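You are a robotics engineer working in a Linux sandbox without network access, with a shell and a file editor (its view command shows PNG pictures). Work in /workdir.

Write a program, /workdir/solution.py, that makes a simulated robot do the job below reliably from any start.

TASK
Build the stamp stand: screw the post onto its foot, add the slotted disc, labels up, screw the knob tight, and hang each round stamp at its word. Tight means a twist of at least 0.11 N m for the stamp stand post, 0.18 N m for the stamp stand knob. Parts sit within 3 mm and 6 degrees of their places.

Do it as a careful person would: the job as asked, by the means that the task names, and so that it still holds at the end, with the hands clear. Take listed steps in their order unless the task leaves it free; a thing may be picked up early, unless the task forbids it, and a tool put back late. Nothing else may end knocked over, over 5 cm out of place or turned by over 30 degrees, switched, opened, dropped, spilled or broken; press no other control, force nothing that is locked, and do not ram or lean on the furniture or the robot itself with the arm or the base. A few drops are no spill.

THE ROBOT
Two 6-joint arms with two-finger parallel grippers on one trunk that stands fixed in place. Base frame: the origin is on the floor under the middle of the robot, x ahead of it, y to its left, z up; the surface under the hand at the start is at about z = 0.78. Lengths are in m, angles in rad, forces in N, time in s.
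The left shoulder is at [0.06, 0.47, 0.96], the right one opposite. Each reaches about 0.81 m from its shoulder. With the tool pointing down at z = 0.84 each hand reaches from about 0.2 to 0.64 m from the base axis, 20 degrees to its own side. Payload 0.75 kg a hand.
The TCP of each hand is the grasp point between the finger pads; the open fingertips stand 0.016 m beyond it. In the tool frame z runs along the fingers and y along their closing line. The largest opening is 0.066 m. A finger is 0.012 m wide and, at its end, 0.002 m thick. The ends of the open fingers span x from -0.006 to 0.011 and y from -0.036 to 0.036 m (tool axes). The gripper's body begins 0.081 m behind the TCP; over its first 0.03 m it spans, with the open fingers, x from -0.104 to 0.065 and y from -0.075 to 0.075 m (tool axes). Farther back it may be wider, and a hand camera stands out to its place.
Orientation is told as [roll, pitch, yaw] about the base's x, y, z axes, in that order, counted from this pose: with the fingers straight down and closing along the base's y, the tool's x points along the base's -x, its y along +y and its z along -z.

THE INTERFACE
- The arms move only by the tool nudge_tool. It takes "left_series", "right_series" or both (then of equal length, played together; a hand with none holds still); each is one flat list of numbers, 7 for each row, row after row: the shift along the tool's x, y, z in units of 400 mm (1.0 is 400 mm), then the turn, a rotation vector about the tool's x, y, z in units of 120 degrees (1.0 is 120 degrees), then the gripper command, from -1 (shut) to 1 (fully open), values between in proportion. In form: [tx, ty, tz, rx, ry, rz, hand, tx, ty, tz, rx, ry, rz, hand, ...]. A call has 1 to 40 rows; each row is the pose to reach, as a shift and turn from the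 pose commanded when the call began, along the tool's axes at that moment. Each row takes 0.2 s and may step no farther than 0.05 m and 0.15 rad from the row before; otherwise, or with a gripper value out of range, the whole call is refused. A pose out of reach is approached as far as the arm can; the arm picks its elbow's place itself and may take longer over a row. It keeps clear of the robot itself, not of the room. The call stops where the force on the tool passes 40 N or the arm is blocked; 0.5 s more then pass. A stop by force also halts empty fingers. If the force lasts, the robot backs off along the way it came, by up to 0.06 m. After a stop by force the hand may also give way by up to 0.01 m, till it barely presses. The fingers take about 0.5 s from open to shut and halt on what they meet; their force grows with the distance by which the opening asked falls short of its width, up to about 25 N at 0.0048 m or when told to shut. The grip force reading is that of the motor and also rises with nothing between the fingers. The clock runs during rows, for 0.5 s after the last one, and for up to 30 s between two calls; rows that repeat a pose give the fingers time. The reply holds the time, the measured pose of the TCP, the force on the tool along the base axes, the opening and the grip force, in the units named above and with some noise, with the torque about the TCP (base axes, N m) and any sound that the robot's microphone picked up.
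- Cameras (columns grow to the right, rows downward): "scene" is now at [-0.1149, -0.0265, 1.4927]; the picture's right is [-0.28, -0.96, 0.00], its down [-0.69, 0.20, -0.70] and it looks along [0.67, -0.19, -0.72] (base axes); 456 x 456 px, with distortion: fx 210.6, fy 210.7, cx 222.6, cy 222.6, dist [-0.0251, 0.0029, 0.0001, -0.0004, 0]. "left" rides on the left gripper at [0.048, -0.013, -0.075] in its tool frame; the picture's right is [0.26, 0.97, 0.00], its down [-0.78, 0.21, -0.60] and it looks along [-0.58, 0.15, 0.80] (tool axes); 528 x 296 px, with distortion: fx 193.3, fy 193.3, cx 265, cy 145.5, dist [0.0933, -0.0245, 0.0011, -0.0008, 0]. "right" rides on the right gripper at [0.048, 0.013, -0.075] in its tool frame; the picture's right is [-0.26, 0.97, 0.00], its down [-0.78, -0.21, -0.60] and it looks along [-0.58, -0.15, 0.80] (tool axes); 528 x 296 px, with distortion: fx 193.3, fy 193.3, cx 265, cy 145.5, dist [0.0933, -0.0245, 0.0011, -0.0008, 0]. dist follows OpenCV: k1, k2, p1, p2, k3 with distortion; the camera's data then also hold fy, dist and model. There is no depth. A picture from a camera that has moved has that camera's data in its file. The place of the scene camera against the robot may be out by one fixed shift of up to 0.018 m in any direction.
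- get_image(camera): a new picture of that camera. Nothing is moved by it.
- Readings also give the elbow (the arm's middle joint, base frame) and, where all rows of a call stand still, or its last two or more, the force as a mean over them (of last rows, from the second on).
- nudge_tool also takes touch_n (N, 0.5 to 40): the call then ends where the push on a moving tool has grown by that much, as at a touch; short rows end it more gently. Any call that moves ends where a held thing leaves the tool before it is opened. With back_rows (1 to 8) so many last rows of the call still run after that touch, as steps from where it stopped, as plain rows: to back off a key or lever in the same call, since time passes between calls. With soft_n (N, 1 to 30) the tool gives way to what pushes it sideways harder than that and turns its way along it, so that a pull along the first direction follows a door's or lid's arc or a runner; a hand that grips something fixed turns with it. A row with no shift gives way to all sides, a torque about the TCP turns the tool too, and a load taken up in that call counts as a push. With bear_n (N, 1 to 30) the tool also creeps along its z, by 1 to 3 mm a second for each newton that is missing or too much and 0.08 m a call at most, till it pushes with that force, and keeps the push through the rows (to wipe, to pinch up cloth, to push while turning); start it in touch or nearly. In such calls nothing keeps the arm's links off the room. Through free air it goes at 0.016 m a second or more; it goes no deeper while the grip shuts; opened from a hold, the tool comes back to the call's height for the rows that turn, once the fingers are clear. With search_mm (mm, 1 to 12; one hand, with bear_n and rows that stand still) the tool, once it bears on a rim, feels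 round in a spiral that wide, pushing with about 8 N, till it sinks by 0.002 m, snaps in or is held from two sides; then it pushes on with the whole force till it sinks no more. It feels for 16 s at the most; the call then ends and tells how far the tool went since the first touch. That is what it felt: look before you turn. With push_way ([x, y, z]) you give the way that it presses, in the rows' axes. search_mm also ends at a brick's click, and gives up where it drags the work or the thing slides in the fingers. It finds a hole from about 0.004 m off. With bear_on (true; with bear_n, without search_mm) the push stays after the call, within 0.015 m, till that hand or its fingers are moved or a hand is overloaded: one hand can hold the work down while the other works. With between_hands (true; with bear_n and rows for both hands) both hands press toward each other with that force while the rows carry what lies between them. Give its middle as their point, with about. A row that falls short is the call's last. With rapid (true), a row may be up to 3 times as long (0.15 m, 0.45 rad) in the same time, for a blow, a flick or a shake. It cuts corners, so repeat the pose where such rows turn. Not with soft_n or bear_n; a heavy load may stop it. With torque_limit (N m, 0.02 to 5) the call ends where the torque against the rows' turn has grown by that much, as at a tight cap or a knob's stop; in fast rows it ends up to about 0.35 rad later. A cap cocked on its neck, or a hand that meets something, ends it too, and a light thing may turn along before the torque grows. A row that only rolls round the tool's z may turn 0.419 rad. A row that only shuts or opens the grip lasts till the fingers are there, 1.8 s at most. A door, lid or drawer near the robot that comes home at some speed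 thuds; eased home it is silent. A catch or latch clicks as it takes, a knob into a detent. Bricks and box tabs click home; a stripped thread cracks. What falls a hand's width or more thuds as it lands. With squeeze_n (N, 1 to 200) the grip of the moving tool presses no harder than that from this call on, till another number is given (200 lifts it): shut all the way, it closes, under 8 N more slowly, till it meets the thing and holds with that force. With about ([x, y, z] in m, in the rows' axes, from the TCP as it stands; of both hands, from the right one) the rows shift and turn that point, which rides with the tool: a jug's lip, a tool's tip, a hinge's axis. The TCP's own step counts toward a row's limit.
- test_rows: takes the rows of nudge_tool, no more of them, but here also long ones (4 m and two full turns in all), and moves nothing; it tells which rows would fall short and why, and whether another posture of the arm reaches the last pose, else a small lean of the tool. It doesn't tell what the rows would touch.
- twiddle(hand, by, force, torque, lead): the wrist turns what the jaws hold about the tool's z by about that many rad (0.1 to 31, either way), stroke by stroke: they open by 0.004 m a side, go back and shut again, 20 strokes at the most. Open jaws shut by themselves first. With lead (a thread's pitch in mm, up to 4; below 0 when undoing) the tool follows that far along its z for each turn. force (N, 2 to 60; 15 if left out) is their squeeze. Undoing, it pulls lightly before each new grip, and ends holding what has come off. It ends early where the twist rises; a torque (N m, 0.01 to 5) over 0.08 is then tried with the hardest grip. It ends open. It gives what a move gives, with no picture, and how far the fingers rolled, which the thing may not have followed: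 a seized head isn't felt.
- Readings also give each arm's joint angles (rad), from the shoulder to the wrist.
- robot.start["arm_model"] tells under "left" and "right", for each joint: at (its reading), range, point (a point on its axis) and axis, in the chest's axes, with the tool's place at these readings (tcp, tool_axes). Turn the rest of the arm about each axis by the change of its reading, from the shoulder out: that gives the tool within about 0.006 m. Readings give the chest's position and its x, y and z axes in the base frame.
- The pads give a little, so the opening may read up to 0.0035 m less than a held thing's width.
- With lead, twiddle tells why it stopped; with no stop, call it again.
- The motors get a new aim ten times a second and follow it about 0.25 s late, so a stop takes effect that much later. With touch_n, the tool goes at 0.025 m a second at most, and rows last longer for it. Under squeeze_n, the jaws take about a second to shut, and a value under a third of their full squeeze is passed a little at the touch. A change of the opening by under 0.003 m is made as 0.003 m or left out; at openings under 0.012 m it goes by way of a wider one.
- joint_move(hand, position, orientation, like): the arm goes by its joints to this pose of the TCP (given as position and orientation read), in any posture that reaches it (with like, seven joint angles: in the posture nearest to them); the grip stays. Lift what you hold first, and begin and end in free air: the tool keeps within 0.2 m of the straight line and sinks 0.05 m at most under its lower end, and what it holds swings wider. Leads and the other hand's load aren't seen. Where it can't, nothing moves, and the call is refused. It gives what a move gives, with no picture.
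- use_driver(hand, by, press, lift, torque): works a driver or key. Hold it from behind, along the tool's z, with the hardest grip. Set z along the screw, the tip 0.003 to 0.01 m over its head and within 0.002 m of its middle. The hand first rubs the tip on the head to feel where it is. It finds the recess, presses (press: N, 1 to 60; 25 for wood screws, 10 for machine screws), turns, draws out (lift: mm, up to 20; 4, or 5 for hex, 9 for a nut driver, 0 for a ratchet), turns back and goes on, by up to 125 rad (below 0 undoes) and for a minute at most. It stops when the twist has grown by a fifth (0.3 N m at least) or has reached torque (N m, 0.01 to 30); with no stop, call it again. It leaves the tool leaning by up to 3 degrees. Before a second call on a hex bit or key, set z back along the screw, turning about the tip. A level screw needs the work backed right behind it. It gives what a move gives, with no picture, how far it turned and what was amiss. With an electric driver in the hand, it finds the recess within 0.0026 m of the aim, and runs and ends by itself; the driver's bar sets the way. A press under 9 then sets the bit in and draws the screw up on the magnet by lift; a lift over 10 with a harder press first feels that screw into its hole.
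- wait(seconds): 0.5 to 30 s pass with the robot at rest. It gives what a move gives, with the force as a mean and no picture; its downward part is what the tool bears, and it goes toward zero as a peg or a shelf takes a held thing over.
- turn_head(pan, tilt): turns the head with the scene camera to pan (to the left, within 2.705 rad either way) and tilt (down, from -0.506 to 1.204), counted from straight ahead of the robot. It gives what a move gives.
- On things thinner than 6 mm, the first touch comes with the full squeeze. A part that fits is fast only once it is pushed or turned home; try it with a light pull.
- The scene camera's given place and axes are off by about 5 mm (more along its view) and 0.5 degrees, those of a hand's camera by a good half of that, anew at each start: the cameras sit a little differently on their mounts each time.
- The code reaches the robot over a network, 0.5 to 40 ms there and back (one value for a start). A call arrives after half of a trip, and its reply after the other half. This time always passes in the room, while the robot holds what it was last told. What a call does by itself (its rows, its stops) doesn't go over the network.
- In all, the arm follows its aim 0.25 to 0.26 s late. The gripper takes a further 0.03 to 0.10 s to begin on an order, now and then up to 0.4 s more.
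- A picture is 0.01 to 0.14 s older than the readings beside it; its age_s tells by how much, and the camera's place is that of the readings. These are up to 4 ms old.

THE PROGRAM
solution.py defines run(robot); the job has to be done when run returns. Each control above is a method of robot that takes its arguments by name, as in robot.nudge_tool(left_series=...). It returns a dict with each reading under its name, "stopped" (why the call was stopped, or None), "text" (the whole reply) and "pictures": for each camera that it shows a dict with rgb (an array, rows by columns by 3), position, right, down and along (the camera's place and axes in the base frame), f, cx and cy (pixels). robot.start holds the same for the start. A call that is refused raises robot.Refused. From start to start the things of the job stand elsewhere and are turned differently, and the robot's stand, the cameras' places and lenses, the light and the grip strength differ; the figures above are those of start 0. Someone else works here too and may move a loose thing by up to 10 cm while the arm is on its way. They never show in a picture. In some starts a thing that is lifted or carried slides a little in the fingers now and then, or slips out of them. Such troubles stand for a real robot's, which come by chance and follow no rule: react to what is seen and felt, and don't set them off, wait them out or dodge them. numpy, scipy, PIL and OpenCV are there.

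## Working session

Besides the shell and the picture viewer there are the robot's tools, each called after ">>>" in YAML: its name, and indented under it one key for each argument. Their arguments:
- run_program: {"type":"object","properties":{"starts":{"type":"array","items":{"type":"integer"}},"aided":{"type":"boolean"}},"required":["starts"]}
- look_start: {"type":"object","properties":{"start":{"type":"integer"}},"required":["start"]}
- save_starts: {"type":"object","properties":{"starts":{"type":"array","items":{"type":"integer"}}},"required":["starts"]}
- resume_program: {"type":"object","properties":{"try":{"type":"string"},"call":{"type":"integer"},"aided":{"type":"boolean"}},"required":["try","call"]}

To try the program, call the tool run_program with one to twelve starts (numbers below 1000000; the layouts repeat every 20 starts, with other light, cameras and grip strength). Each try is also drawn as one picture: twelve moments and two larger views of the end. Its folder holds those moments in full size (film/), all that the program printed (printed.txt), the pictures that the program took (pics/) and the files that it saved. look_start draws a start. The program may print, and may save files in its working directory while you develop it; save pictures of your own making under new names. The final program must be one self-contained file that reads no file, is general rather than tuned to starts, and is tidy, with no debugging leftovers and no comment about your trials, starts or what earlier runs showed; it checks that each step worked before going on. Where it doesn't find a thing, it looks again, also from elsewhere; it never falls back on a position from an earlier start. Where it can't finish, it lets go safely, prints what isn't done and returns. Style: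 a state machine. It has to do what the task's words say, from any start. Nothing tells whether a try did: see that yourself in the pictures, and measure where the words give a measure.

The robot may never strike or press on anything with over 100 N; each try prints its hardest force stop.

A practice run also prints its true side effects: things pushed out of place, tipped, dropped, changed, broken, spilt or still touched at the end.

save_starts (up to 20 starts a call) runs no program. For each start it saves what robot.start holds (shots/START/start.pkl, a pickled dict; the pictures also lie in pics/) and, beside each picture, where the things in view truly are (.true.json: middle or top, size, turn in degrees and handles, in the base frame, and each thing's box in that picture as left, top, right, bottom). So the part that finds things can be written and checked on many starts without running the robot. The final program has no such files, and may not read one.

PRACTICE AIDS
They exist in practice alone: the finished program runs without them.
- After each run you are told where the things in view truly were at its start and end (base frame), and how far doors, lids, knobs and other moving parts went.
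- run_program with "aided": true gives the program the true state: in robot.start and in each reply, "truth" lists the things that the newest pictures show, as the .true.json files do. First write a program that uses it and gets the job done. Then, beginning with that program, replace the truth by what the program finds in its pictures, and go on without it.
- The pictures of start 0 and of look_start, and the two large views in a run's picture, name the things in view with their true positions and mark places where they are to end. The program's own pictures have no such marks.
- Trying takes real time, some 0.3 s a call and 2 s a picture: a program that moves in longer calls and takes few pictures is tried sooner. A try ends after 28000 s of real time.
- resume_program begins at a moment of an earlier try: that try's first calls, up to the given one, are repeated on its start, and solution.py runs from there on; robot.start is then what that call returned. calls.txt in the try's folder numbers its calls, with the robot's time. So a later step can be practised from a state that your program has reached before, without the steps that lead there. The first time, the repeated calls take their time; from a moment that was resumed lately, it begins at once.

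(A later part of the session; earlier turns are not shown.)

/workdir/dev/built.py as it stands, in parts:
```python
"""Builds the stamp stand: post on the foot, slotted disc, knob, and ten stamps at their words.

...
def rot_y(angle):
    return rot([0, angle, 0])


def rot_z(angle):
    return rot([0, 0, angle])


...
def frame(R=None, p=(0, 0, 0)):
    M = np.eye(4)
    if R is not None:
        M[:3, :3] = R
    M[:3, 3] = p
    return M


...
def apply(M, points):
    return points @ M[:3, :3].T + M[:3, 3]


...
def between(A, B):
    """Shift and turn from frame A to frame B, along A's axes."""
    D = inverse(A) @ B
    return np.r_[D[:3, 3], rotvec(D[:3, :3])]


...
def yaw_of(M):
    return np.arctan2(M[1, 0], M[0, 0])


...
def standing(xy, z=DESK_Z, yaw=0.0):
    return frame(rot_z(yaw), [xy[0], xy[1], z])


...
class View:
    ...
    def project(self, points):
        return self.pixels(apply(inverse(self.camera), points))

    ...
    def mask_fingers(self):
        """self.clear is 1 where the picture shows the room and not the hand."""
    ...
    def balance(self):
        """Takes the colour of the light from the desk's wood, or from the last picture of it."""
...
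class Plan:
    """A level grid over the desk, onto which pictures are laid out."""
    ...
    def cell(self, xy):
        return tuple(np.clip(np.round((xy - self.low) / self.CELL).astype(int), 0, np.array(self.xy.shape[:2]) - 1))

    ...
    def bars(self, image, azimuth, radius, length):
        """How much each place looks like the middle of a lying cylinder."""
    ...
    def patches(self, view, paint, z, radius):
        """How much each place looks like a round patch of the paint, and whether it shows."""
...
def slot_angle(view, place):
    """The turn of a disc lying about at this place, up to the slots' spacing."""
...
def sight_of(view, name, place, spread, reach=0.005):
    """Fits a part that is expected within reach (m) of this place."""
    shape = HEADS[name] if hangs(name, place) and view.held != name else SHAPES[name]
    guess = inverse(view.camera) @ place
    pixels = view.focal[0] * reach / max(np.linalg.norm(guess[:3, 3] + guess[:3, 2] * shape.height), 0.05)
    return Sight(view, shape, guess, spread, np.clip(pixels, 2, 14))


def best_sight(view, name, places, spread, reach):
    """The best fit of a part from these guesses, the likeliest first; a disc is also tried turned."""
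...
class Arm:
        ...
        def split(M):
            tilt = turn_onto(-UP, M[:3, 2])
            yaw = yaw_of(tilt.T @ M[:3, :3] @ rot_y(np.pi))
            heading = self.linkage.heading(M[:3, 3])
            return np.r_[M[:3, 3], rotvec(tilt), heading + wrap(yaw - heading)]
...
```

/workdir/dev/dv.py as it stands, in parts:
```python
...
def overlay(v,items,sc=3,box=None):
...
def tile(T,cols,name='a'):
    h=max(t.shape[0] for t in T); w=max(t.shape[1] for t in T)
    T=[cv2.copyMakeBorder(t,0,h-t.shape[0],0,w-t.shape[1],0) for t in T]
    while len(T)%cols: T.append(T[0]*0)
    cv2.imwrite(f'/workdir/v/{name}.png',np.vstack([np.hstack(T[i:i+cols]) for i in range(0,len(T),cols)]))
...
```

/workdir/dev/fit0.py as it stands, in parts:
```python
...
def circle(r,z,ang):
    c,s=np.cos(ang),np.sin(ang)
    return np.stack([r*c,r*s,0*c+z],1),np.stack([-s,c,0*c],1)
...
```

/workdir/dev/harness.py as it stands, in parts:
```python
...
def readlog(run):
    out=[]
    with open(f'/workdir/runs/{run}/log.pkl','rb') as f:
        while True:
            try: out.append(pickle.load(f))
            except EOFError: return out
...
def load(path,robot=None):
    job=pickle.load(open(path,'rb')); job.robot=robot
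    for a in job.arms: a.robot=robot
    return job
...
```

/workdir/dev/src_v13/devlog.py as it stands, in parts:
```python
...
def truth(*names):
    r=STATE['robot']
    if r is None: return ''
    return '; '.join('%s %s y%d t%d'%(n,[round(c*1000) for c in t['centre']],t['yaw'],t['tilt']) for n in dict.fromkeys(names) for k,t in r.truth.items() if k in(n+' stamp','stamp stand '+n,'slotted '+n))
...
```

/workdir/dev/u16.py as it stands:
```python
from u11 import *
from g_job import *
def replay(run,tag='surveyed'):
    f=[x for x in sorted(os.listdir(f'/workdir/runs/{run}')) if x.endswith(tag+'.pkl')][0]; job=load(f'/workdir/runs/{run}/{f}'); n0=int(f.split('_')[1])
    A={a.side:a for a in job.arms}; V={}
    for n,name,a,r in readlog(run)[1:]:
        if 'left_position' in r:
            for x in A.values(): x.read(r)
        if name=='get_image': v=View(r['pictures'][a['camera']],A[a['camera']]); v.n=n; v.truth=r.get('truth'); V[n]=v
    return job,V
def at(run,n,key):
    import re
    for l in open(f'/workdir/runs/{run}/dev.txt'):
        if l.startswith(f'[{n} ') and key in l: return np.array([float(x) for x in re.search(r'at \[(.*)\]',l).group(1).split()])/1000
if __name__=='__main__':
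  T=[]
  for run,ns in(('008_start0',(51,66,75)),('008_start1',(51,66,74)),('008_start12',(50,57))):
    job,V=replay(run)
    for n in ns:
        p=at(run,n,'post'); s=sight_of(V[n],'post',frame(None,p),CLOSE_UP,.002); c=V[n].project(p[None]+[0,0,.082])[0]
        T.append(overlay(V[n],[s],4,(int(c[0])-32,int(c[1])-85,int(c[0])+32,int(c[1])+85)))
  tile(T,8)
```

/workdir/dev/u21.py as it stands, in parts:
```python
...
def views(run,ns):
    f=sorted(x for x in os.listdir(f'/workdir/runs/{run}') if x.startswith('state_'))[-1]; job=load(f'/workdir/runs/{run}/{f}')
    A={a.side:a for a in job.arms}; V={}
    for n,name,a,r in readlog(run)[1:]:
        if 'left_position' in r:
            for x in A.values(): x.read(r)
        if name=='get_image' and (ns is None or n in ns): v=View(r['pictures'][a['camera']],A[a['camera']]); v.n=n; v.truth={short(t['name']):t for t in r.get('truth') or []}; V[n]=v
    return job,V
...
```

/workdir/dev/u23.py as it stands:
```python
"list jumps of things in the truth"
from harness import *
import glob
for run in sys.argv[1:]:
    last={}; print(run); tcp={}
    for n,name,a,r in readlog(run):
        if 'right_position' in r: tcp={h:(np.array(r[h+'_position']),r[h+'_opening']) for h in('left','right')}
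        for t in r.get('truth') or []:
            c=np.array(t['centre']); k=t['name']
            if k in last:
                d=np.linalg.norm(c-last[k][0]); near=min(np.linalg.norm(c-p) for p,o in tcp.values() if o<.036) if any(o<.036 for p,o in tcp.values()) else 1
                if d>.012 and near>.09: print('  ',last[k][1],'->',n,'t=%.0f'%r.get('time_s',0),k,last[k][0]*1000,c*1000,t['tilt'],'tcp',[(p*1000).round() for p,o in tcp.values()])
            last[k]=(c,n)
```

```bash
cd /workdir/dev; python3 u23.py $(cd ../runs; ls -d 00[7-9]* 01*) 2>&1 | cut -c1-200 | sed 's/array//g; s/stamp stand //' | head -70
```

```text
007_start0
007_start12
007_start14
007_start7
008_start0
   0 -> 0 t=0 rubber stamp [ 540. -340.  817.] [ 540. -260.  817.] 0 tcp [([ 290.,    8., 1037.]), ([ 345., -330., 1043.])]
   0 -> 1 t=1 rubber stamp [ 540. -260.  817.] [ 540. -340.  817.] 0 tcp [([ 290.,    8., 1037.]), ([ 345., -330., 1043.])]
   1 -> 1 t=1 rubber stamp [ 540. -340.  817.] [ 540. -260.  817.] 0 tcp [([ 290.,    8., 1037.]), ([ 345., -330., 1043.])]
   20 -> 20 t=33 blunt pencil [ 522. -503.  784.] [ 546. -503.  784.] 0 tcp [([ 271.,  359., 1051.]), ([ 280., -481., 1052.])]
   20 -> 21 t=38 blunt pencil [ 546. -503.  784.] [ 522. -503.  784.] 0 tcp [([ 271.,  359., 1051.]), ([ 378., -461., 1009.])]
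   21 -> 21 t=38 blunt pencil [ 522. -503.  784.] [ 546. -503.  784.] 0 tcp [([ 271.,  359., 1051.]), ([ 378., -461., 1009.])]
   21 -> 22 t=0 blunt pencil [ 546. -503.  784.] [ 522. -503.  784.] 0 tcp [([ 271.,  359., 1051.]), ([ 378., -461., 1009.])]
   22 -> 22 t=0 blunt pencil [ 522. -503.  784.] [ 546. -503.  784.] 0 tcp [([ 271.,  359., 1051.]), ([ 378., -461., 1009.])]
   1 -> 23 t=41 rubber stamp [ 540. -260.  817.] [ 540. -340.  817.] 0 tcp [([ 271.,  359., 1051.]), ([ 435., -420., 1007.])]
   22 -> 23 t=41 blunt pencil [ 546. -503.  784.] [ 522. -503.  784.] 0 tcp [([ 271.,  359., 1051.]), ([ 435., -420., 1007.])]
   29 -> 29 t=51 blunt pencil [ 522. -503.  784.] [ 546. -503.  784.] 0 tcp [([ 270.,  360., 1051.]), ([ 410., -472., 1009.])]
   29 -> 30 t=0 blunt pencil [ 546. -503.  784.] [ 522. -503.  784.] 0 tcp [([ 270.,  360., 1051.]), ([ 410., -472., 1009.])]
   30 -> 30 t=0 blunt pencil [ 522. -503.  784.] [ 546. -503.  784.] 0 tcp [([ 270.,  360., 1051.]), ([ 410., -472., 1009.])]
   28 -> 31 t=53 rubber stamp [ 540. -340.  817.] [ 540. -260.  817.] 0 tcp [([ 270.,  360., 1051.]), ([ 409., -272., 1008.])]
   31 -> 31 t=53 rubber stamp [ 540. -260.  817.] [ 540. -340.  817.] 0 tcp [([ 270.,  360., 1051.]), ([ 409., -272., 1008.])]
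   31 -> 32 t=0 rubber stamp [ 540. -340.  817.] [ 540. -260.  817.] 0 tcp [([ 270.,  360., 1051.]), ([ 409., -272., 1008.])]
   32 -> 32 t=0 rubber stamp [ 540. -260.  817.] [ 540. -340.  817.] 0 tcp [([ 270.,  360., 1051.]), ([ 409., -272., 1008.])]
   32 -> 33 t=56 rubber stamp [ 540. -340.  817.] [ 540. -260.  817.] 0 tcp [([ 270.,  360., 1051.]), ([ 269., -114., 1008.])]
   34 -> 35 t=59 rubber stamp [ 540. -260.  817.] [ 540. -340.  817.] 0 tcp [([ 270.,  360., 1051.]), ([ 285., -303.,  990.])]
   35 -> 35 t=59 rubber stamp [ 540. -340.  817.] [ 540. -260.  817.] 0 tcp [([ 270.,  360., 1051.]), ([ 285., -303.,  990.])]
   35 -> 36 t=0 rubber stamp [ 540. -260.  817.] [ 540. -340.  817.] 0 tcp [([ 270.,  360., 1051.]), ([ 285., -303.,  990.])]
   36 -> 36 t=0 rubber stamp [ 540. -340.  817.] [ 540. -260.  817.] 0 tcp [([ 270.,  360., 1051.]), ([ 285., -303.,  990.])]
   37 -> 37 t=62 rubber stamp [ 540. -260.  817.] [ 540. -340.  817.] 0 tcp [([ 270.,  360., 1051.]), ([ 423., -289., 1008.])]
   37 -> 38 t=0 rubber stamp [ 540. -340.  817.] [ 540. -260.  817.] 0 tcp [([ 270.,  360., 1051.]), ([ 423., -289., 1008.])]
   38 -> 38 t=0 rubber stamp [ 540. -260.  817.] [ 540. -340.  817.] 0 tcp [([ 270.,  360., 1051.]), ([ 423., -289., 1008.])]
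   39 -> 39 t=66 rubber stamp [ 540. -340.  817.] [ 540. -260.  817.] 0 tcp [([ 270.,  360., 1051.]), ([ 352., -326., 1008.])]
   39 -> 40 t=0 rubber stamp [ 540. -260.  817.] [ 540. -340.  817.] 0 tcp [([ 270.,  360., 1051.]), ([ 352., -326., 1008.])]
   40 -> 40 t=0 rubber stamp [ 540. -340.  817.] [ 540. -260.  817.] 0 tcp [([ 270.,  360., 1051.]), ([ 352., -326., 1008.])]
   40 -> 41 t=68 rubber stamp [ 540. -260.  817.] [ 540. -340.  817.] 0 tcp [([ 270.,  360., 1051.]), ([ 390., -328., 1008.])]
   41 -> 41 t=68 rubber stamp [ 540. -340.  817.] [ 540. -260.  817.] 0 tcp [([ 270.,  360., 1051.]), ([ 390., -328., 1008.])]
   41 -> 42 t=0 rubber stamp [ 540. -260.  817.] [ 540. -340.  817.] 0 tcp [([ 270.,  360., 1051.]), ([ 390., -328., 1008.])]
   42 -> 42 t=0 rubber stamp [ 540. -340.  817.] [ 540. -260.  817.] 0 tcp [([ 270.,  360., 1051.]), ([ 390., -328., 1008.])]
   30 -> 47 t=97 blunt pencil [ 546. -503.  784.] [ 522. -503.  784.] 0 tcp [([ 270.,  360., 1051.]), ([ 290., -478., 1053.])]
   72 -> 72 t=137 rubber stamp [ 540. -260.  817.] [ 540. -340.  817.] 0 tcp [([ 273.,  358., 1051.]), ([ 328., -164.,  903.])]
   72 -> 73 t=138 rubber stamp [ 540. -340.  817.] [ 540. -260.  817.] 0 tcp [([ 273.,  358., 1051.]), ([ 329., -162.,  903.])]
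   73 -> 73 t=138 rubber stamp [ 540. -260.  817.] [ 540. -340.  817.] 0 tcp [([ 273.,  358., 1051.]), ([ 329., -162.,  903.])]
   73 -> 74 t=139 rubber stamp [ 540. -340.  817.] [ 540. -260.  817.] 0 tcp [([ 273.,  358., 1051.]), ([ 328., -163.,  904.])]
   74 -> 74 t=139 rubber stamp [ 540. -260.  817.] [ 540. -340.  817.] 0 tcp [([ 273.,  358., 1051.]), ([ 328., -163.,  904.])]
   74 -> 75 t=0 rubber stamp [ 540. -340.  817.] [ 540. -260.  817.] 0 tcp [([ 273.,  358., 1051.]), ([ 328., -163.,  904.])]
   75 -> 75 t=0 rubber stamp [ 540. -260.  817.] [ 540. -340.  817.] 0 tcp [([ 273.,  358., 1051.]), ([ 328., -163.,  904.])]
   75 -> 76 t=140 rubber stamp [ 540. -340.  817.] [ 540. -260.  817.] 0 tcp [([ 273.,  358., 1051.]), ([ 327., -163.,  903.])]
   76 -> 76 t=140 rubber stamp [ 540. -260.  817.] [ 540. -340.  817.] 0 tcp [([ 273.,  358., 1051.]), ([ 327., -163.,  903.])]
   76 -> 77 t=142 rubber stamp [ 540. -340.  817.] [ 540. -260.  817.] 0 tcp [([ 273.,  358., 1051.]), ([ 328., -163.,  903.])]
   77 -> 77 t=142 rubber stamp [ 540. -260.  817.] [ 540. -340.  817.] 0 tcp [([ 273.,  358., 1051.]), ([ 328., -163.,  903.])]
   77 -> 78 t=143 rubber stamp [ 540. -340.  817.] [ 540. -260.  817.] 0 tcp [([ 273.,  358., 1051.]), ([ 329., -163.,  903.])]
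   78 -> 78 t=143 rubber stamp [ 540. -260.  817.] [ 540. -340.  817.] 0 tcp [([ 273.,  358., 1051.]), ([ 329., -163.,  903.])]
   78 -> 79 t=144 rubber stamp [ 540. -340.  817.] [ 540. -260.  817.] 0 tcp [([ 273.,  358., 1051.]), ([ 328., -163.,  902.])]
   79 -> 79 t=144 rubber stamp [ 540. -260.  817.] [ 540. -340.  817.] 0 tcp [([ 273.,  358., 1051.]), ([ 328., -163.,  902.])]
008_start1
   23 -> 23 t=40 rubber stamp [ 540. -390.  817.] [ 540. -310.  817.] 0 tcp [([ 270.,  360., 1051.]), ([ 437., -420., 1008.])]
   23 -> 24 t=0 rubber stamp [ 540. -310.  817.] [ 540. -390.  817.] 0 tcp [([ 270.,  360., 1051.]), ([ 437., -420., 1008.])]
   24 -> 24 t=0 rubber stamp [ 540. -390.  817.] [ 540. -310.  817.] 0 tcp [([ 270.,  360., 1051.]), ([ 437., -420., 1008.])]
   24 -> 27 t=47 rubber stamp [ 540. -310.  817.] [ 540. -390.  817.] 0 tcp [([ 270.,  360., 1051.]), ([ 447., -423., 1008.])]
   27 -> 27 t=47 rubber stamp [ 540. -390.  817.] [ 540. -310.  817.] 0 tcp [([ 270.,  360., 1051.]), ([ 447., -423., 1008.])]
   27 -> 28 t=0 rubber stamp [ 540. -310.  817.] [ 540. -390.  817.] 0 tcp [([ 270.,  360., 1051.]), ([ 447., -423., 1008.])]
   28 -> 28 t=0 rubber stamp [ 540. -390.  817.] [ 540. -310.  817.] 0 tcp [([ 270.,  360., 1051.]), ([ 447., -423., 1008.])]
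   28 -> 29 t=50 rubber stamp [ 540. -310.  817.] [ 540. -390.  817.] 0 tcp [([ 270.,  360., 1051.]), ([ 411., -471., 1009.])]
   30 -> 31 t=53 rubber stamp [ 540. -390.  817.] [ 540. -310.  817.] 0 tcp [([ 270.,  360., 1052.]), ([ 409., -271., 1008.])]
   35 -> 35 t=58 rubber stamp [ 540. -310.  817.] [ 540. -390.  817.] 0 tcp [([ 270.,  360., 1052.]), ([ 286., -302.,  990.])]
   35 -> 36 t=0 rubber stamp [ 540. -390.  817.] [ 540. -310.  817.] 0 tcp [([ 270.,  360., 1052.]), ([ 286., -302.,  990.])]
   36 -> 36 t=0 rubber stamp [ 540. -310.  817.] [ 540. -390.  817.] 0 tcp [([ 270.,  360., 1052.]), ([ 286., -302.,  990.])]
   36 -> 37 t=61 rubber stamp [ 540. -390.  817.] [ 540. -310.  817.] 0 tcp [([ 270.,  360., 1052.]), ([ 420., -290., 1007.])]
   39 -> 39 t=65 rubber stamp [ 540. -310.  817.] [ 540. -390.  817.] 0 tcp [([ 270.,  360., 1052.]), ([ 351., -326., 1009.])]
   39 -> 40 t=0 rubber stamp [ 540. -390.  817.] [ 540. -310.  817.] 0 tcp [([ 270.,  360., 1052.]), ([ 351., -326., 1009.])]
   40 -> 40 t=0 rubber stamp [ 540. -310.  817.] [ 540. -390.  817.] 0 tcp [([ 270.,  360., 1052.]), ([ 351., -326., 1009.])]
```

```bash
cd /workdir/dev; sed -i "s/            if k in last:/            if not('stand' in k or 'slotted' in k or k.split()[0] in 'void rush due posted sent copy audit draft final credit'.split()): continue\n            if k in last:/" u23.py; python3 u23.py $(cd ../runs; ls -d 00[7-9]* 01*) 2>&1 | cut -c1-200 | sed 's/array//g; s/stamp stand //' | head -50
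```

```text
007_start0
007_start12
007_start14
007_start7
008_start0
008_start1
008_start12
009_start12
010_start12
011_start12
012_start0
012_start1
012_start12
012_start4
013_start14
   125 -> 126 t=213 slotted disc [ 361. -564.  790.] [ 399. -632.  790.] 0 tcp [([ 270.,  360., 1052.]), ([ 364., -564.,  842.])]
013_start9
014_start14
   66 -> 67 t=128 post [ 315. -302.  872.] [ 223. -329.  813.] 144 tcp [([ 270.,  361., 1052.]), ([ 313., -302.,  898.])]
   67 -> 68 t=130 post [ 223. -329.  813.] [ 228. -373.  790.] 90 tcp [([ 270.,  361., 1052.]), ([ 301., -310.,  936.])]
014_start15
014_start22
014_start25
014_start31
014_start6
```

```bash
cd /workdir/dev; grep -n "get_image" ../runs/014_start14/calls.txt | sed -n 20,45p | cut -c1-60 | tr '\n' ';'; cat > u24.py <<'E'
from u21 import *
job,V=views('014_start14',range(82,91))
print(list(V))
T=[]
for n,v in V.items():
    im=overlay(v,[],1); c=v.project(np.array([[.224,-.372,.79]]))[0]; cv2.circle(im,tuple(c.astype(int)),40,(0,0,255),1); T.append(im)
tile(T,2)
E
rm -f ../v/a.png; python3 u24.py
```

```text
44:44 72.3 s get_image;46:46 74.5 s get_image;48:48 101.1 s get_image;50:50 103.3 s get_image;58:58 116.1 s get_image;69:69 129.5 s get_image;75:75 141.6 s get_image;77:77 146.2 s get_image;79:79 150.8 s get_image;81:81 155.3 s get_image;84:84 166.5 s get_image;86:86 171.2 s get_image;88:88 175.8 s get_image;90:90 180.3 s get_image;92:92 190.3 s get_image;94:94 192.4 s get_image;98:98 199.5 s get_image;103:103 205.4 s get_image;109:109 217.0 s get_image;111:111 221.5 s get_image;113:113 226.1 s get_image;115:115 230.7 s get_image;120:120 244.9 s get_image;122:122 249.5 s get_image;124:124 254.1 s get_image;126:126 258.7 s get_image;[84, 86, 88, 90]
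```

View /workdir/v/a.png

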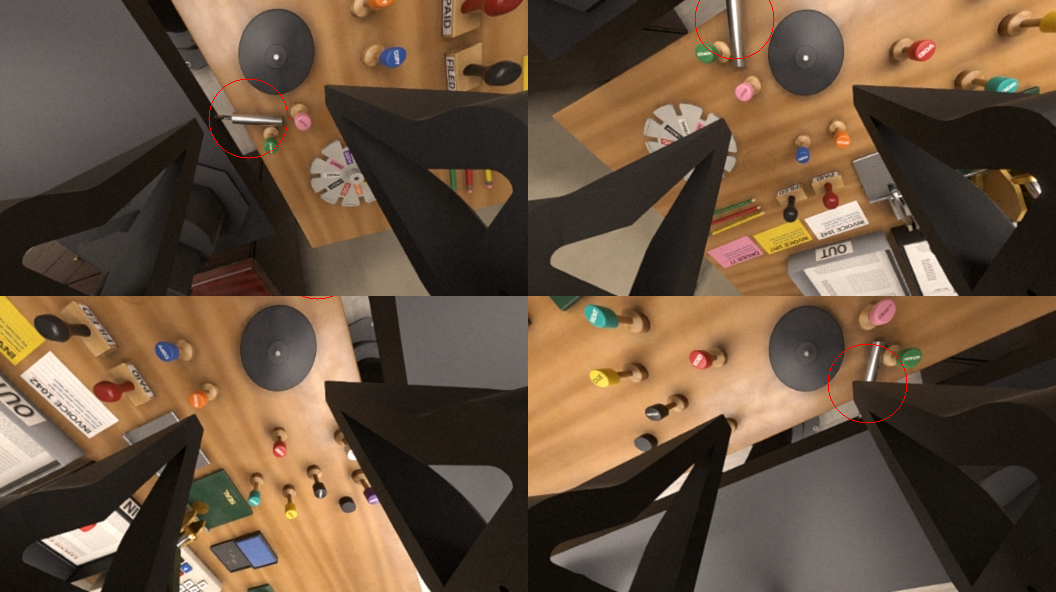

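```bash
cd /workdir/dev; cat > u24.py <<'E'
from u21 import *
job,V=views('014_start14',range(74,91)); vs=list(V.values())
name='post'; plan=Plan(); radius,bottom,top=SHAPES[name].solids[0]
laid=[plan.lay(v,'steel',DESK_Z+radius) for v in vs[4:]]
like=sum(l for l,_ in laid)/(sum(s for _,s in laid)+.3)
near=plan.near(np.array([.224,-.372]),.03)
res=[]
for az in np.arange(48)*np.pi/24:
    votes=plan.bars(like,az,radius,top-bottom); pk=np.unravel_index((votes*near).argmax(),votes.shape); res.append((votes[pk],az,plan.xy[pk],votes.max()))
res.sort(key=lambda r:-r[0]); print(res[:4])
T=[]
for sc,az,xy,_ in res[:2]:
    middle=frame(rot_z(az)@rot_y(np.pi/2),[*xy,DESK_Z+radius]); pl=middle@frame(None,-UP*(bottom+top)/2)
    for v in vs[4:]:
        s=sight_of(v,name,pl,LYING,.004); print(v.n,s.count,getattr(s,'shown',0),s.support)
        if v.n==84: c=v.project(middle[None,:3,3])[0]; T.append(overlay(v,[s],5,(int(c[0])-50,int(c[1])-35,int(c[0])+50,int(c[1])+35)))
T.append(cv2.cvtColor((like.clip(0,1)*255).astype(np.uint8),cv2.COLOR_GRAY2BGR))
tile(T,3)
E
rm -f ../v/a.png; python3 u24.py
```

```text
[(np.float32(0.5197245), np.float64(2.6179938779914944), array([ 0.24, -0.38]), np.float32(0.5197245)), (np.float32(0.5197245), np.float64(5.759586531581287), array([ 0.24, -0.38]), np.float32(0.5197245)), (np.float32(0.5161961), np.float64(2.748893571891069), array([ 0.24, -0.38]), np.float32(0.5161961)), (np.float32(0.5161961), np.float64(5.8904862254808625), array([ 0.24, -0.38]), np.float32(0.5161961))]
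84 82 1.0 0.59595233
86 45 0.5625 0.49066904
88 0 0.0 0.0
90 32 0.4 0.44548148
84 82 1.0 0.46104217
86 67 0.8375 0.4075632
88 0 0.0 0.0
90 56 0.7 0.2541903
```

View /workdir/v/a.png

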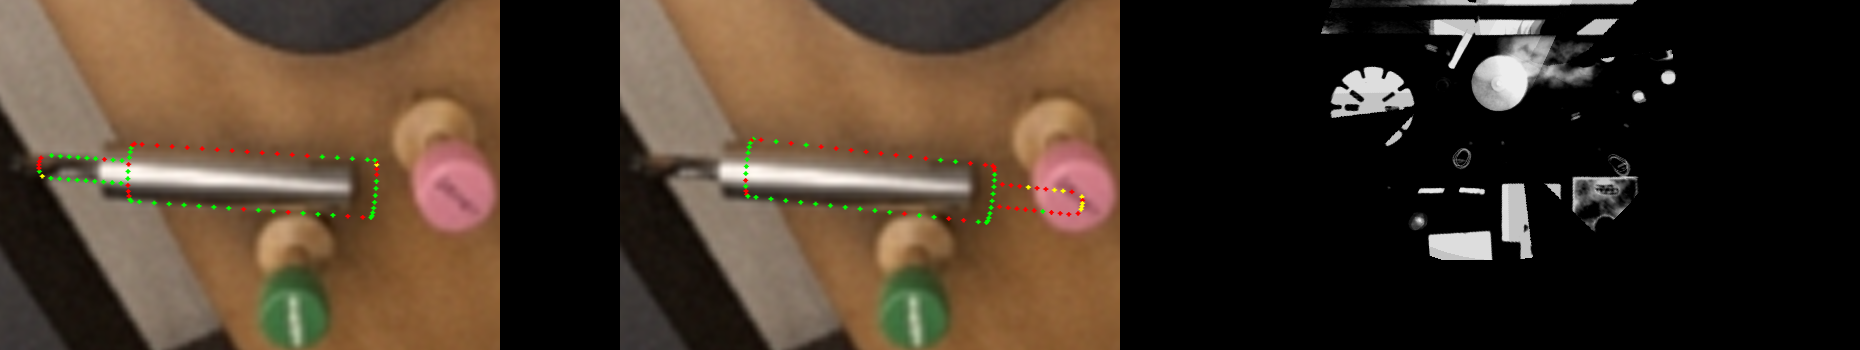

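```bash
cd /workdir/dev; cp -r ../src src_v14; cat > replay.py <<'E'
"replays a run with the sources it ran with; collects the inputs of each best_sight call"
import sys,pickle,os,copy
from harness import readlog
import harness
sys.path.insert(0,'/workdir/dev/'+sys.argv[1])
import numpy as np, g_job, f_bench, c_find
class Done(Exception): pass
class Fake:
    class Refused(Exception): pass
    def __init__(s,L): s.L=L; s.i=0; s.start=L[0][3]; s.truth={}
    def __getattr__(s,name):
        if name.startswith('_'): raise AttributeError(name)
        def call(**k):
            s.i+=1
            if s.i>=len(s.L) or s.L[s.i][1]!=name: raise Done(s.i)
            r=s.L[s.i][3]
            for t in r.get('truth') or []: s.truth[t['name']]=t
            return r
        return call
    def __reduce__(s): return (int,(0,))
for run in sys.argv[2:]:
    L=readlog(run); R=Fake(L); out=[]
    f=sorted(x for x in os.listdir(f'/workdir/runs/{run}') if x.startswith('state_'))[1]
    job=harness.load(f'/workdir/runs/{run}/{f}',R); R.i=int(f.split('_')[1])
    def spy(view,name,places,spread,reach):
        s=c_find.best_sight(view,name,places,spread,reach); v=copy.copy(view); v.arm=copy.copy(view.arm); v.arm.reply=None
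        v.rgb=v.rgb.astype(np.uint8); v.maps={}; v.colours=v.hsv=None; v.clear=v.clear.astype(np.uint8); v.inside=None
        t=[t for k,t in R.truth.items() if k in(name+' stamp','stamp stand '+name,'slotted '+name)]
        out.append(dict(n=R.i,view=v,name=name,places=places,spread=spread,reach=reach,held=len(places)>1,truth=t and t[0],place=s.place,support=s.support,pose=view.arm.pose,state=job.state.name))
        return s
    f_bench.best_sight=spy
    try: job.run()
    except Done as e: print(run,'ended',e,len(L))
    pickle.dump(out,open(f'/workdir/dev/fits_{run}.pkl','wb')); print(run,len(out))
E
time python3 replay.py src_v14 014_start6 014_start14 014_start15 014_start22 014_start25 014_start31 2>&1 | cut -c1-150 | grep -v "^[A-Z_]*:" ; ls -la fits*
```

```text
The stamp stand is built.
014_start6 110
Not done: the post is not in its place; the disc is not in its place; the knob is not in its place; the void is not in its place; the rush is not in i
014_start14 9
The foot is nowhere to be seen.
Not done: the last check.
014_start15 102
The stamp stand is built.
014_start22 111
The stamp stand is built.
014_start25 114
The foot is nowhere to be seen.
Not done: the last check.
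014_start31 99
-rw-r--r-- 1 agent agent  5648648 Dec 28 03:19 fits_014_start14.pkl
-rw-r--r-- 1 agent agent 63961831 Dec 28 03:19 fits_014_start15.pkl
-rw-r--r-- 1 agent agent 69607687 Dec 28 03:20 fits_014_start22.pkl
-rw-r--r-- 1 agent agent 71494733 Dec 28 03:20 fits_014_start25.pkl
-rw-r--r-- 1 agent agent 62077019 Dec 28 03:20 fits_014_start31.pkl
-rw-r--r-- 1 agent agent 68986984 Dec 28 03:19 fits_014_start6.pkl
real	0m58.239s
user	0m57.228s
sys	0m1.653s
```

```bash
cd /workdir/dev; cat > fits.py <<'E'
from u21 import *
def fits(pattern='014*'):
    for f in sorted(glob.glob(f'/workdir/dev/fits_{pattern}.pkl')):
        for r in pickle.load(open(f,'rb')):
            v=r['view']; v.rgb=v.rgb.astype(np.float32); c=v.clear.astype(np.float32); v.mask_fingers(); v.balance(); v.clear=c; r['run']=f[18:-4]; yield r
def ez(r,place):
    t=r['truth']; h={'disc':.02}.get(r['name'],SHAPES[r['name']].height); return (apply(place,UP*h/2)[2]-t['centre'][2])*1000
E
cat > u25.py <<'E'
from fits import *
rows=[]
for r in fits():
    if not r['held']: continue
    v,name,p=r['view'],r['name'],r['places'][0]
    s=sight_of(v,name,p,[.001,.001,.001,.015,.03,.05],.0008)
    row=(ez(r,p),ez(r,r['place']),ez(r,s.place),r['support'],s.support); rows.append(row)
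    if name in('post','knob') or abs(row[1])>1.5 or abs(row[2])>1.5 or row[4]<row[3]-.08: print(r['run'][4:],r['n'],name,np.round(row,2),(between(p,s.place)*1000).round(1)[:5],'diff',(between(r['place'],s.place)*1000).round(1)[:3],r['truth']['tilt'])
rows=np.array(rows); print(rows.mean(0),rows.std(0))
E
python3 u25.py
```

```text
Traceback (most recent call last):
  File "/workdir/dev/u25.py", line 3, in <module>
    for r in fits():
             ~~~~^^
  File "/workdir/dev/fits.py", line 3, in fits
    for f in sorted(glob.glob(f'/workdir/dev/fits_{pattern}.pkl')):
                    ^^^^
NameError: name 'glob' is not defined. Did you forget to import 'glob'?
```

```bash
cd /workdir/dev; sed -i '1a import glob' fits.py; python3 u25.py | cut -c1-150
```

```text
start14 58 post [-1.34 -3.92 -0.84  0.69  0.67] [0.2 0.2 0.5 2.4 8.7] diff [-1.4  0.2  3.1] 0
start15 54 post [-0.57  0.36  0.11  0.84  0.84] [  0.1  -0.3   0.7 -10.4   0.5] diff [ 0.1  0.  -0.3] 1
start15 158 knob [-0.89 -1.07 -0.73  0.61  0.61] [ 0.1  0.2  0.2 -4.2 -8.4] diff [-0.  -0.   0.3] 1
start15 172 knob [-1.27 -1.46 -1.36  0.93  0.92] [  0.    0.1  -0.1   1.9 -19. ] diff [-0.2 -0.   0.1] 0
start15 305 due [-0.02  1.1  -0.05  0.75  0.63] [ 0.4  1.  -0.  10.6 -5.8] diff [-3.9  1.6 -0.9] 0
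start15 427 credit [-1.39 -1.71 -1.51  0.62  0.63] [-0.2  0.8 -0.1  9.  14.2] diff [-0.   0.   0.2] 1
start15 443 audit [-1.84 -2.   -1.87  0.78  0.78] [ 0.7  0.8 -0.  15.8 -0.3] diff [-0.1 -0.   0.1] 1
start22 55 post [-0.   -0.31 -0.2   0.74  0.74] [-0.1  0.3 -0.2  1.5  7.3] diff [-0.  -0.   0.1] 1
start22 73 post [ 0.36 -0.72 -0.09  0.82  0.77] [ 0.1 -0.3 -0.4 -4.4 10.7] diff [-0.2 -0.   0.6] 0
start22 193 knob [0.44 0.25 0.4  0.86 0.86] [  0.3   0.3  -0.   -2.9 -19. ] diff [-0.3  0.   0.2] 0
start22 493 sent [-3.44  0.66 -2.48  0.83  0.72] [  1.7  -1.    1.  -12.5  15.8] diff [-0.1 -0.1 -3.1] 1
start25 58 post [ 0.28 -1.23  0.18  0.64  0.48] [ 0.1 -0.  -0.1 -6.5  7.5] diff [-11.1  -0.3   2.3] 1
start25 74 post [-0.65 -0.54 -0.6   0.79  0.83] [-0.5 -0.7  0.1 -3.  13.8] diff [ 0.  -0.  -0.1] 0
start25 155 void [-0.79 -1.67 -1.16  0.68  0.7 ] [-0.7  0.5 -0.4  8.6  0.7] diff [-0.   0.1  0.5] 1
start25 204 knob [-1.02 -1.24 -1.14  0.75  0.7 ] [  0.2  -0.   -0.1   3.3 -10.2] diff [-0.2 -0.1  0.1] 0
start25 209 knob [-1.32 -1.24 -1.27  0.81  0.81] [-0.1 -0.1  0.1 -1.7  1.2] diff [-0.  0. -0.] 2
start25 491 due [-1.75 -1.56 -1.3   0.69  0.69] [ 0.5  1.2  0.5 21.2  6.1] diff [-0.1 -0.   0.3] 1
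start25 507 final [ 3.07 -0.51  1.27  0.82  0.69] [  0.2   0.2  -1.8  -0.  -32.4] diff [-0.6  0.1  1.8] 0
start31 57 post [-0.21  0.31  0.2   0.82  0.79] [-0.8 -0.1  0.4 -5.2  5.3] diff [ 0.1  0.  -0.1] 1
start31 155 knob [0.3  0.52 0.58 0.87 0.8 ] [  0.2   0.2   0.3   3.1 -24.3] diff [-0.1 -0.   0.1] 1
start6 58 post [-0.24  0.02 -0.11  0.74  0.74] [-0.1  0.8  0.1  7.2 -5.1] diff [ 0.  -0.  -0.1] 1
start6 75 post [0.78 0.16 0.47 0.85 0.85] [-0.1 -0.2 -0.3 -1.5  8.5] diff [-0.1  0.   0.3] 0
start6 169 disc [-0.46 -0.46 -0.2   0.92  0.38] [-0.   0.2  0.3  0.2 -1.8] diff [-0.2  0.2  0.3] 0
start6 189 knob [-1.59 -1.23 -1.33  0.5   0.49] [ -1.2   0.3   0.3  -0.3 -10.1] diff [ 0.   0.  -0.1] 0
start6 203 knob [-1.05 -1.11 -1.11  0.77  0.76] [  0.    0.1  -0.1   2.7 -14.7] diff [-0.1  0.  -0. ] 0
start6 208 knob [-0.58 -0.14 -0.27  0.68  0.67] [-0.4 -0.1  0.3 -2.1  1.9] diff [ 0.  -0.1 -0.1] 3
start6 213 knob [-0.75 -0.84 -0.82  0.71  0.71] [ 0.  -0.1 -0.1  1.5 -3.5] diff [-0. -0.  0.] 3
[-0.48 -0.38 -0.37  0.79  0.78] [0.91 0.84 0.72 0.09 0.11]
```

```bash
cd /workdir/dev; grep -n "CHECK\|SEARCH\|stand by\|FINISH" ../runs/014_start{15,31,22,6,25}/dev.txt | cut -c1-150; cat > u26.py <<'E'
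from u21 import *
job,V=views('014_start15',range(452,480)); print(list(V))
vs=list(V.values())[4:8]; plan=Plan(); base=job.places['disc'][2,3]; T=[]
for v in vs:
    sc,shows=plan.patches(v,'plate',base+.004,.084); c=plan.cell(job.places['disc'][:2,3]); pk=np.unravel_index(sc.argmax(),sc.shape)
    pl=standing(plan.xy[pk],base); a=slot_angle(v,pl); s=sight_of(v,'disc',standing(plan.xy[pk],base,a),UPRIGHT,.011)
    print(v.n,sc[c],sc.max(),(plan.xy[pk]-job.places['disc'][:2,3])*1000,np.degrees(a),np.degrees(yaw_of(job.places['disc']))%36,s.support); T.append(overlay(v,[s],3,(170,0,370,170)))
tile(T,4)
E
rm -f ../v/a.png; python3 u26.py
```

```text
../runs/014_start15/dev.txt:237:[451 741] == CHECK
../runs/014_start15/dev.txt:244:[461 764] == SEARCH
../runs/014_start15/dev.txt:245:[470 789] stand by disc 0 False disc [322, -174, 897] y3 t0
../runs/014_start15/dev.txt:246:[470 789] stand by foot 0 False foot [322, -173, 797] y-99 t0
../runs/014_start15/dev.txt:247:[479 814] stand by disc 0 False disc [322, -174, 897] y3 t0
../runs/014_start15/dev.txt:248:[479 814] stand by foot 0 False foot [322, -173, 797] y-99 t0
../runs/014_start15/dev.txt:249:[523 892] stand by disc 0.2720419 [ 0.32 -0.17  0.89] disc [322, -174, 897] y3 t0
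../runs/014_start15/dev.txt:250:[523 892] stand by foot 0 False foot [322, -173, 797] y-99 t0
../runs/014_start15/dev.txt:251:[523 892] == FINISH
../runs/014_start31/dev.txt:234:[443 724] == CHECK
../runs/014_start31/dev.txt:241:[453 750] == SEARCH
../runs/014_start31/dev.txt:242:[462 774] stand by disc 0.2924919 [ 0.43 -0.17  0.89] disc [424, -162, 897] y159 t0
../runs/014_start31/dev.txt:243:[462 774] stand by foot 0 False foot [423, -162, 797] y98 t0
../runs/014_start31/dev.txt:244:[471 800] stand by disc 0.2924919 [ 0.43 -0.17  0.89] disc [424, -162, 897] y159 t0
../runs/014_start31/dev.txt:245:[471 800] stand by foot 0 False foot [423, -162, 797] y98 t0
../runs/014_start31/dev.txt:246:[515 879] stand by disc 0.29095882 [ 0.43 -0.17  0.89] disc [424, -162, 897] y159 t0
../runs/014_start31/dev.txt:247:[515 879] stand by foot 0 False foot [423, -162, 797] y98 t0
../runs/014_start31/dev.txt:248:[515 879] == FINISH
../runs/014_start22/dev.txt:246:[501 819] == CHECK
../runs/014_start22/dev.txt:255:[511 840] == SEARCH
../runs/014_start22/dev.txt:264:[534 884] == CHECK
../runs/014_start22/dev.txt:277:[542 905] == FINISH
../runs/014_start6/dev.txt:257:[490 801] == CHECK
../runs/014_start6/dev.txt:270:[498 821] == FINISH
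../runs/014_start25/dev.txt:140:[321 515] == SEARCH
../runs/014_start25/dev.txt:265:[517 857] == CHECK
../runs/014_start25/dev.txt:278:[525 876] == FINISH
[453, 455, 457, 459, 464, 466, 468, 470, 473, 475, 477, 479]
464 0.5218059 0.6050538 [-11.1   -1.49] -11.140841935416805 20.79305277458316 0.3248402
466 0.56236416 0.59002024 [-3.1   8.51] 16.616058462929306 20.79305277458316 0.37042922
468 0.5406451 0.5864752 [-7.1   8.51] 14.12481746760428 20.79305277458316 0.27893668
470 0.4810057 0.51179856 [-5.1   8.51] 17.822235816702044 20.79305277458316 0.39142254
```

View /workdir/v/a.png

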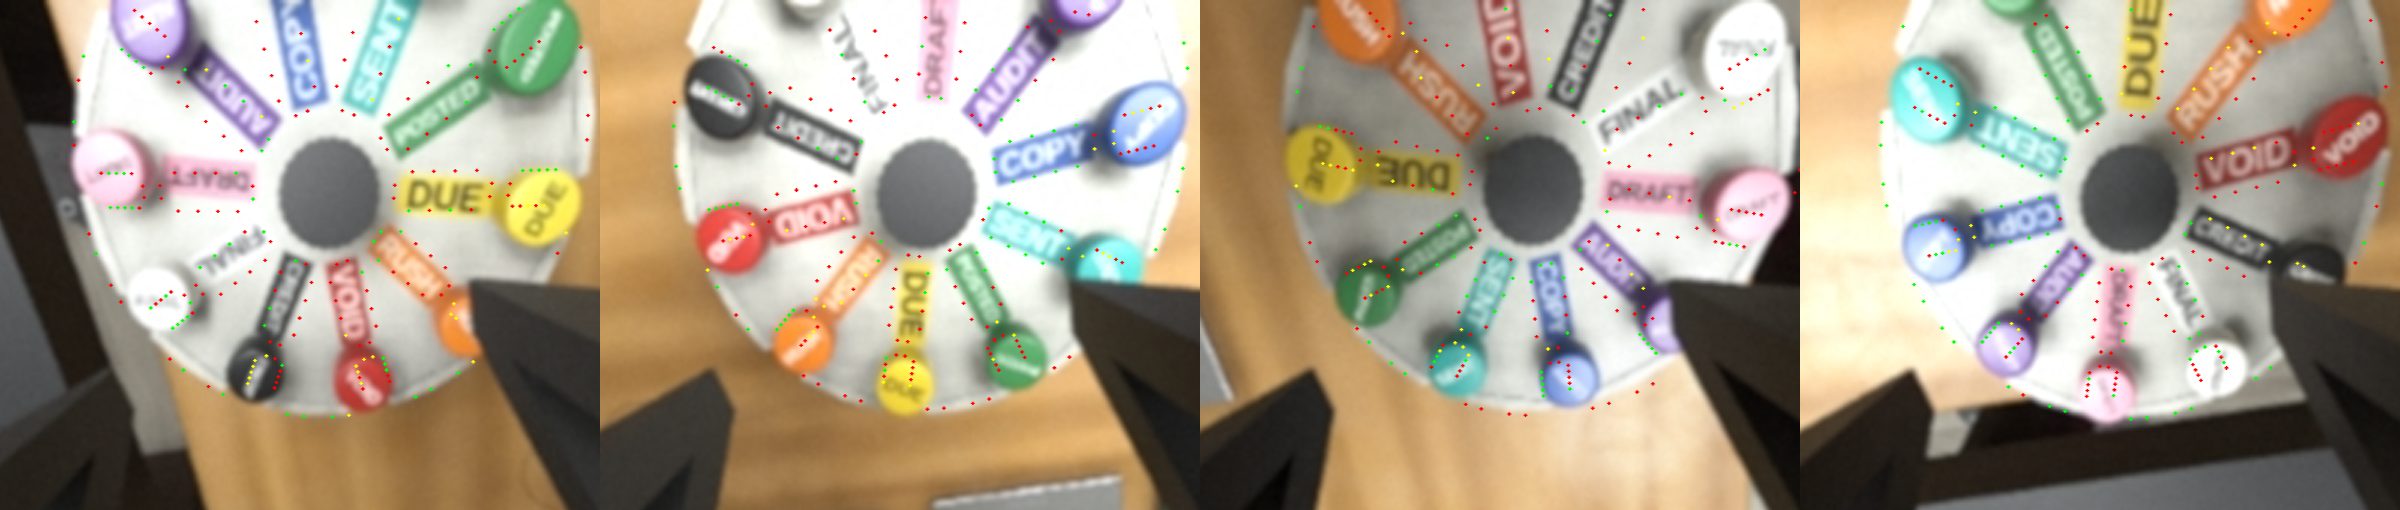

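```bash
cd /workdir/dev; cat > u27.py <<'E'
from fits import *
T=[]
for r in fits():
    if r['support']<.56 and not r['held'] and r['run']!='014_start14':
        v,name,p=r['view'],r['name'],r['places'][0]; s=best_sight(v,name,r['places'],r['spread'],r['reach'])
        print(r['run'][4:],r['n'],r['state'],name,round(s.support,2),s.count,(between(p,s.place)*1000).round(1)[:3])
        c=v.project(apply(p,UP[None]*SHAPES[name].height*.7))[0]
        if len(T)<18: T.append(overlay(v,[s],2,(int(c[0])-75,int(c[1])-80,int(c[0])+75,int(c[1])+80)))
tile(T,6)
E
rm -f ../v/a.png; python3 u27.py
```

```text
start15 301 HANG_STAMP due 0.41 75 [-0.3  0.1 -1.2]
start15 417 HANG_STAMP final 0.53 37 [ 0.9 -1.2  0.1]
start22 189 PLACE_KNOB knob 0.53 47 [-0.8 -0.   0.3]
start22 338 HANG_STAMP rush 0.5 37 [-1.4  0.9  0.4]
start22 387 HANG_STAMP disc 0.48 36 [2.9 2.2 0.8]
start22 414 HANG_STAMP draft 0.48 37 [-0.8  0.1  1.1]
start25 63 PLACE_POST post 0.49 77 [-6.2  0.   0.6]
start25 315 HANG_STAMP final 0.49 68 [0.5 0.1 0.2]
start25 317 HANG_STAMP final 0.16 76 [ 2.1 -0.3 -0.1]
start31 298 HANG_STAMP rush 0.48 27 [-0.6  0.2  0.5]
start31 322 HANG_STAMP disc 0.51 31 [-0.6  0.1 -0.4]
start6 199 PLACE_KNOB knob 0.56 48 [0.1 0.5 0.7]
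start6 334 HANG_STAMP final 0.53 37 [0.2 0.3 1. ]
start6 350 HANG_STAMP rush 0.48 37 [-0.8 -0.4  0.9]
```

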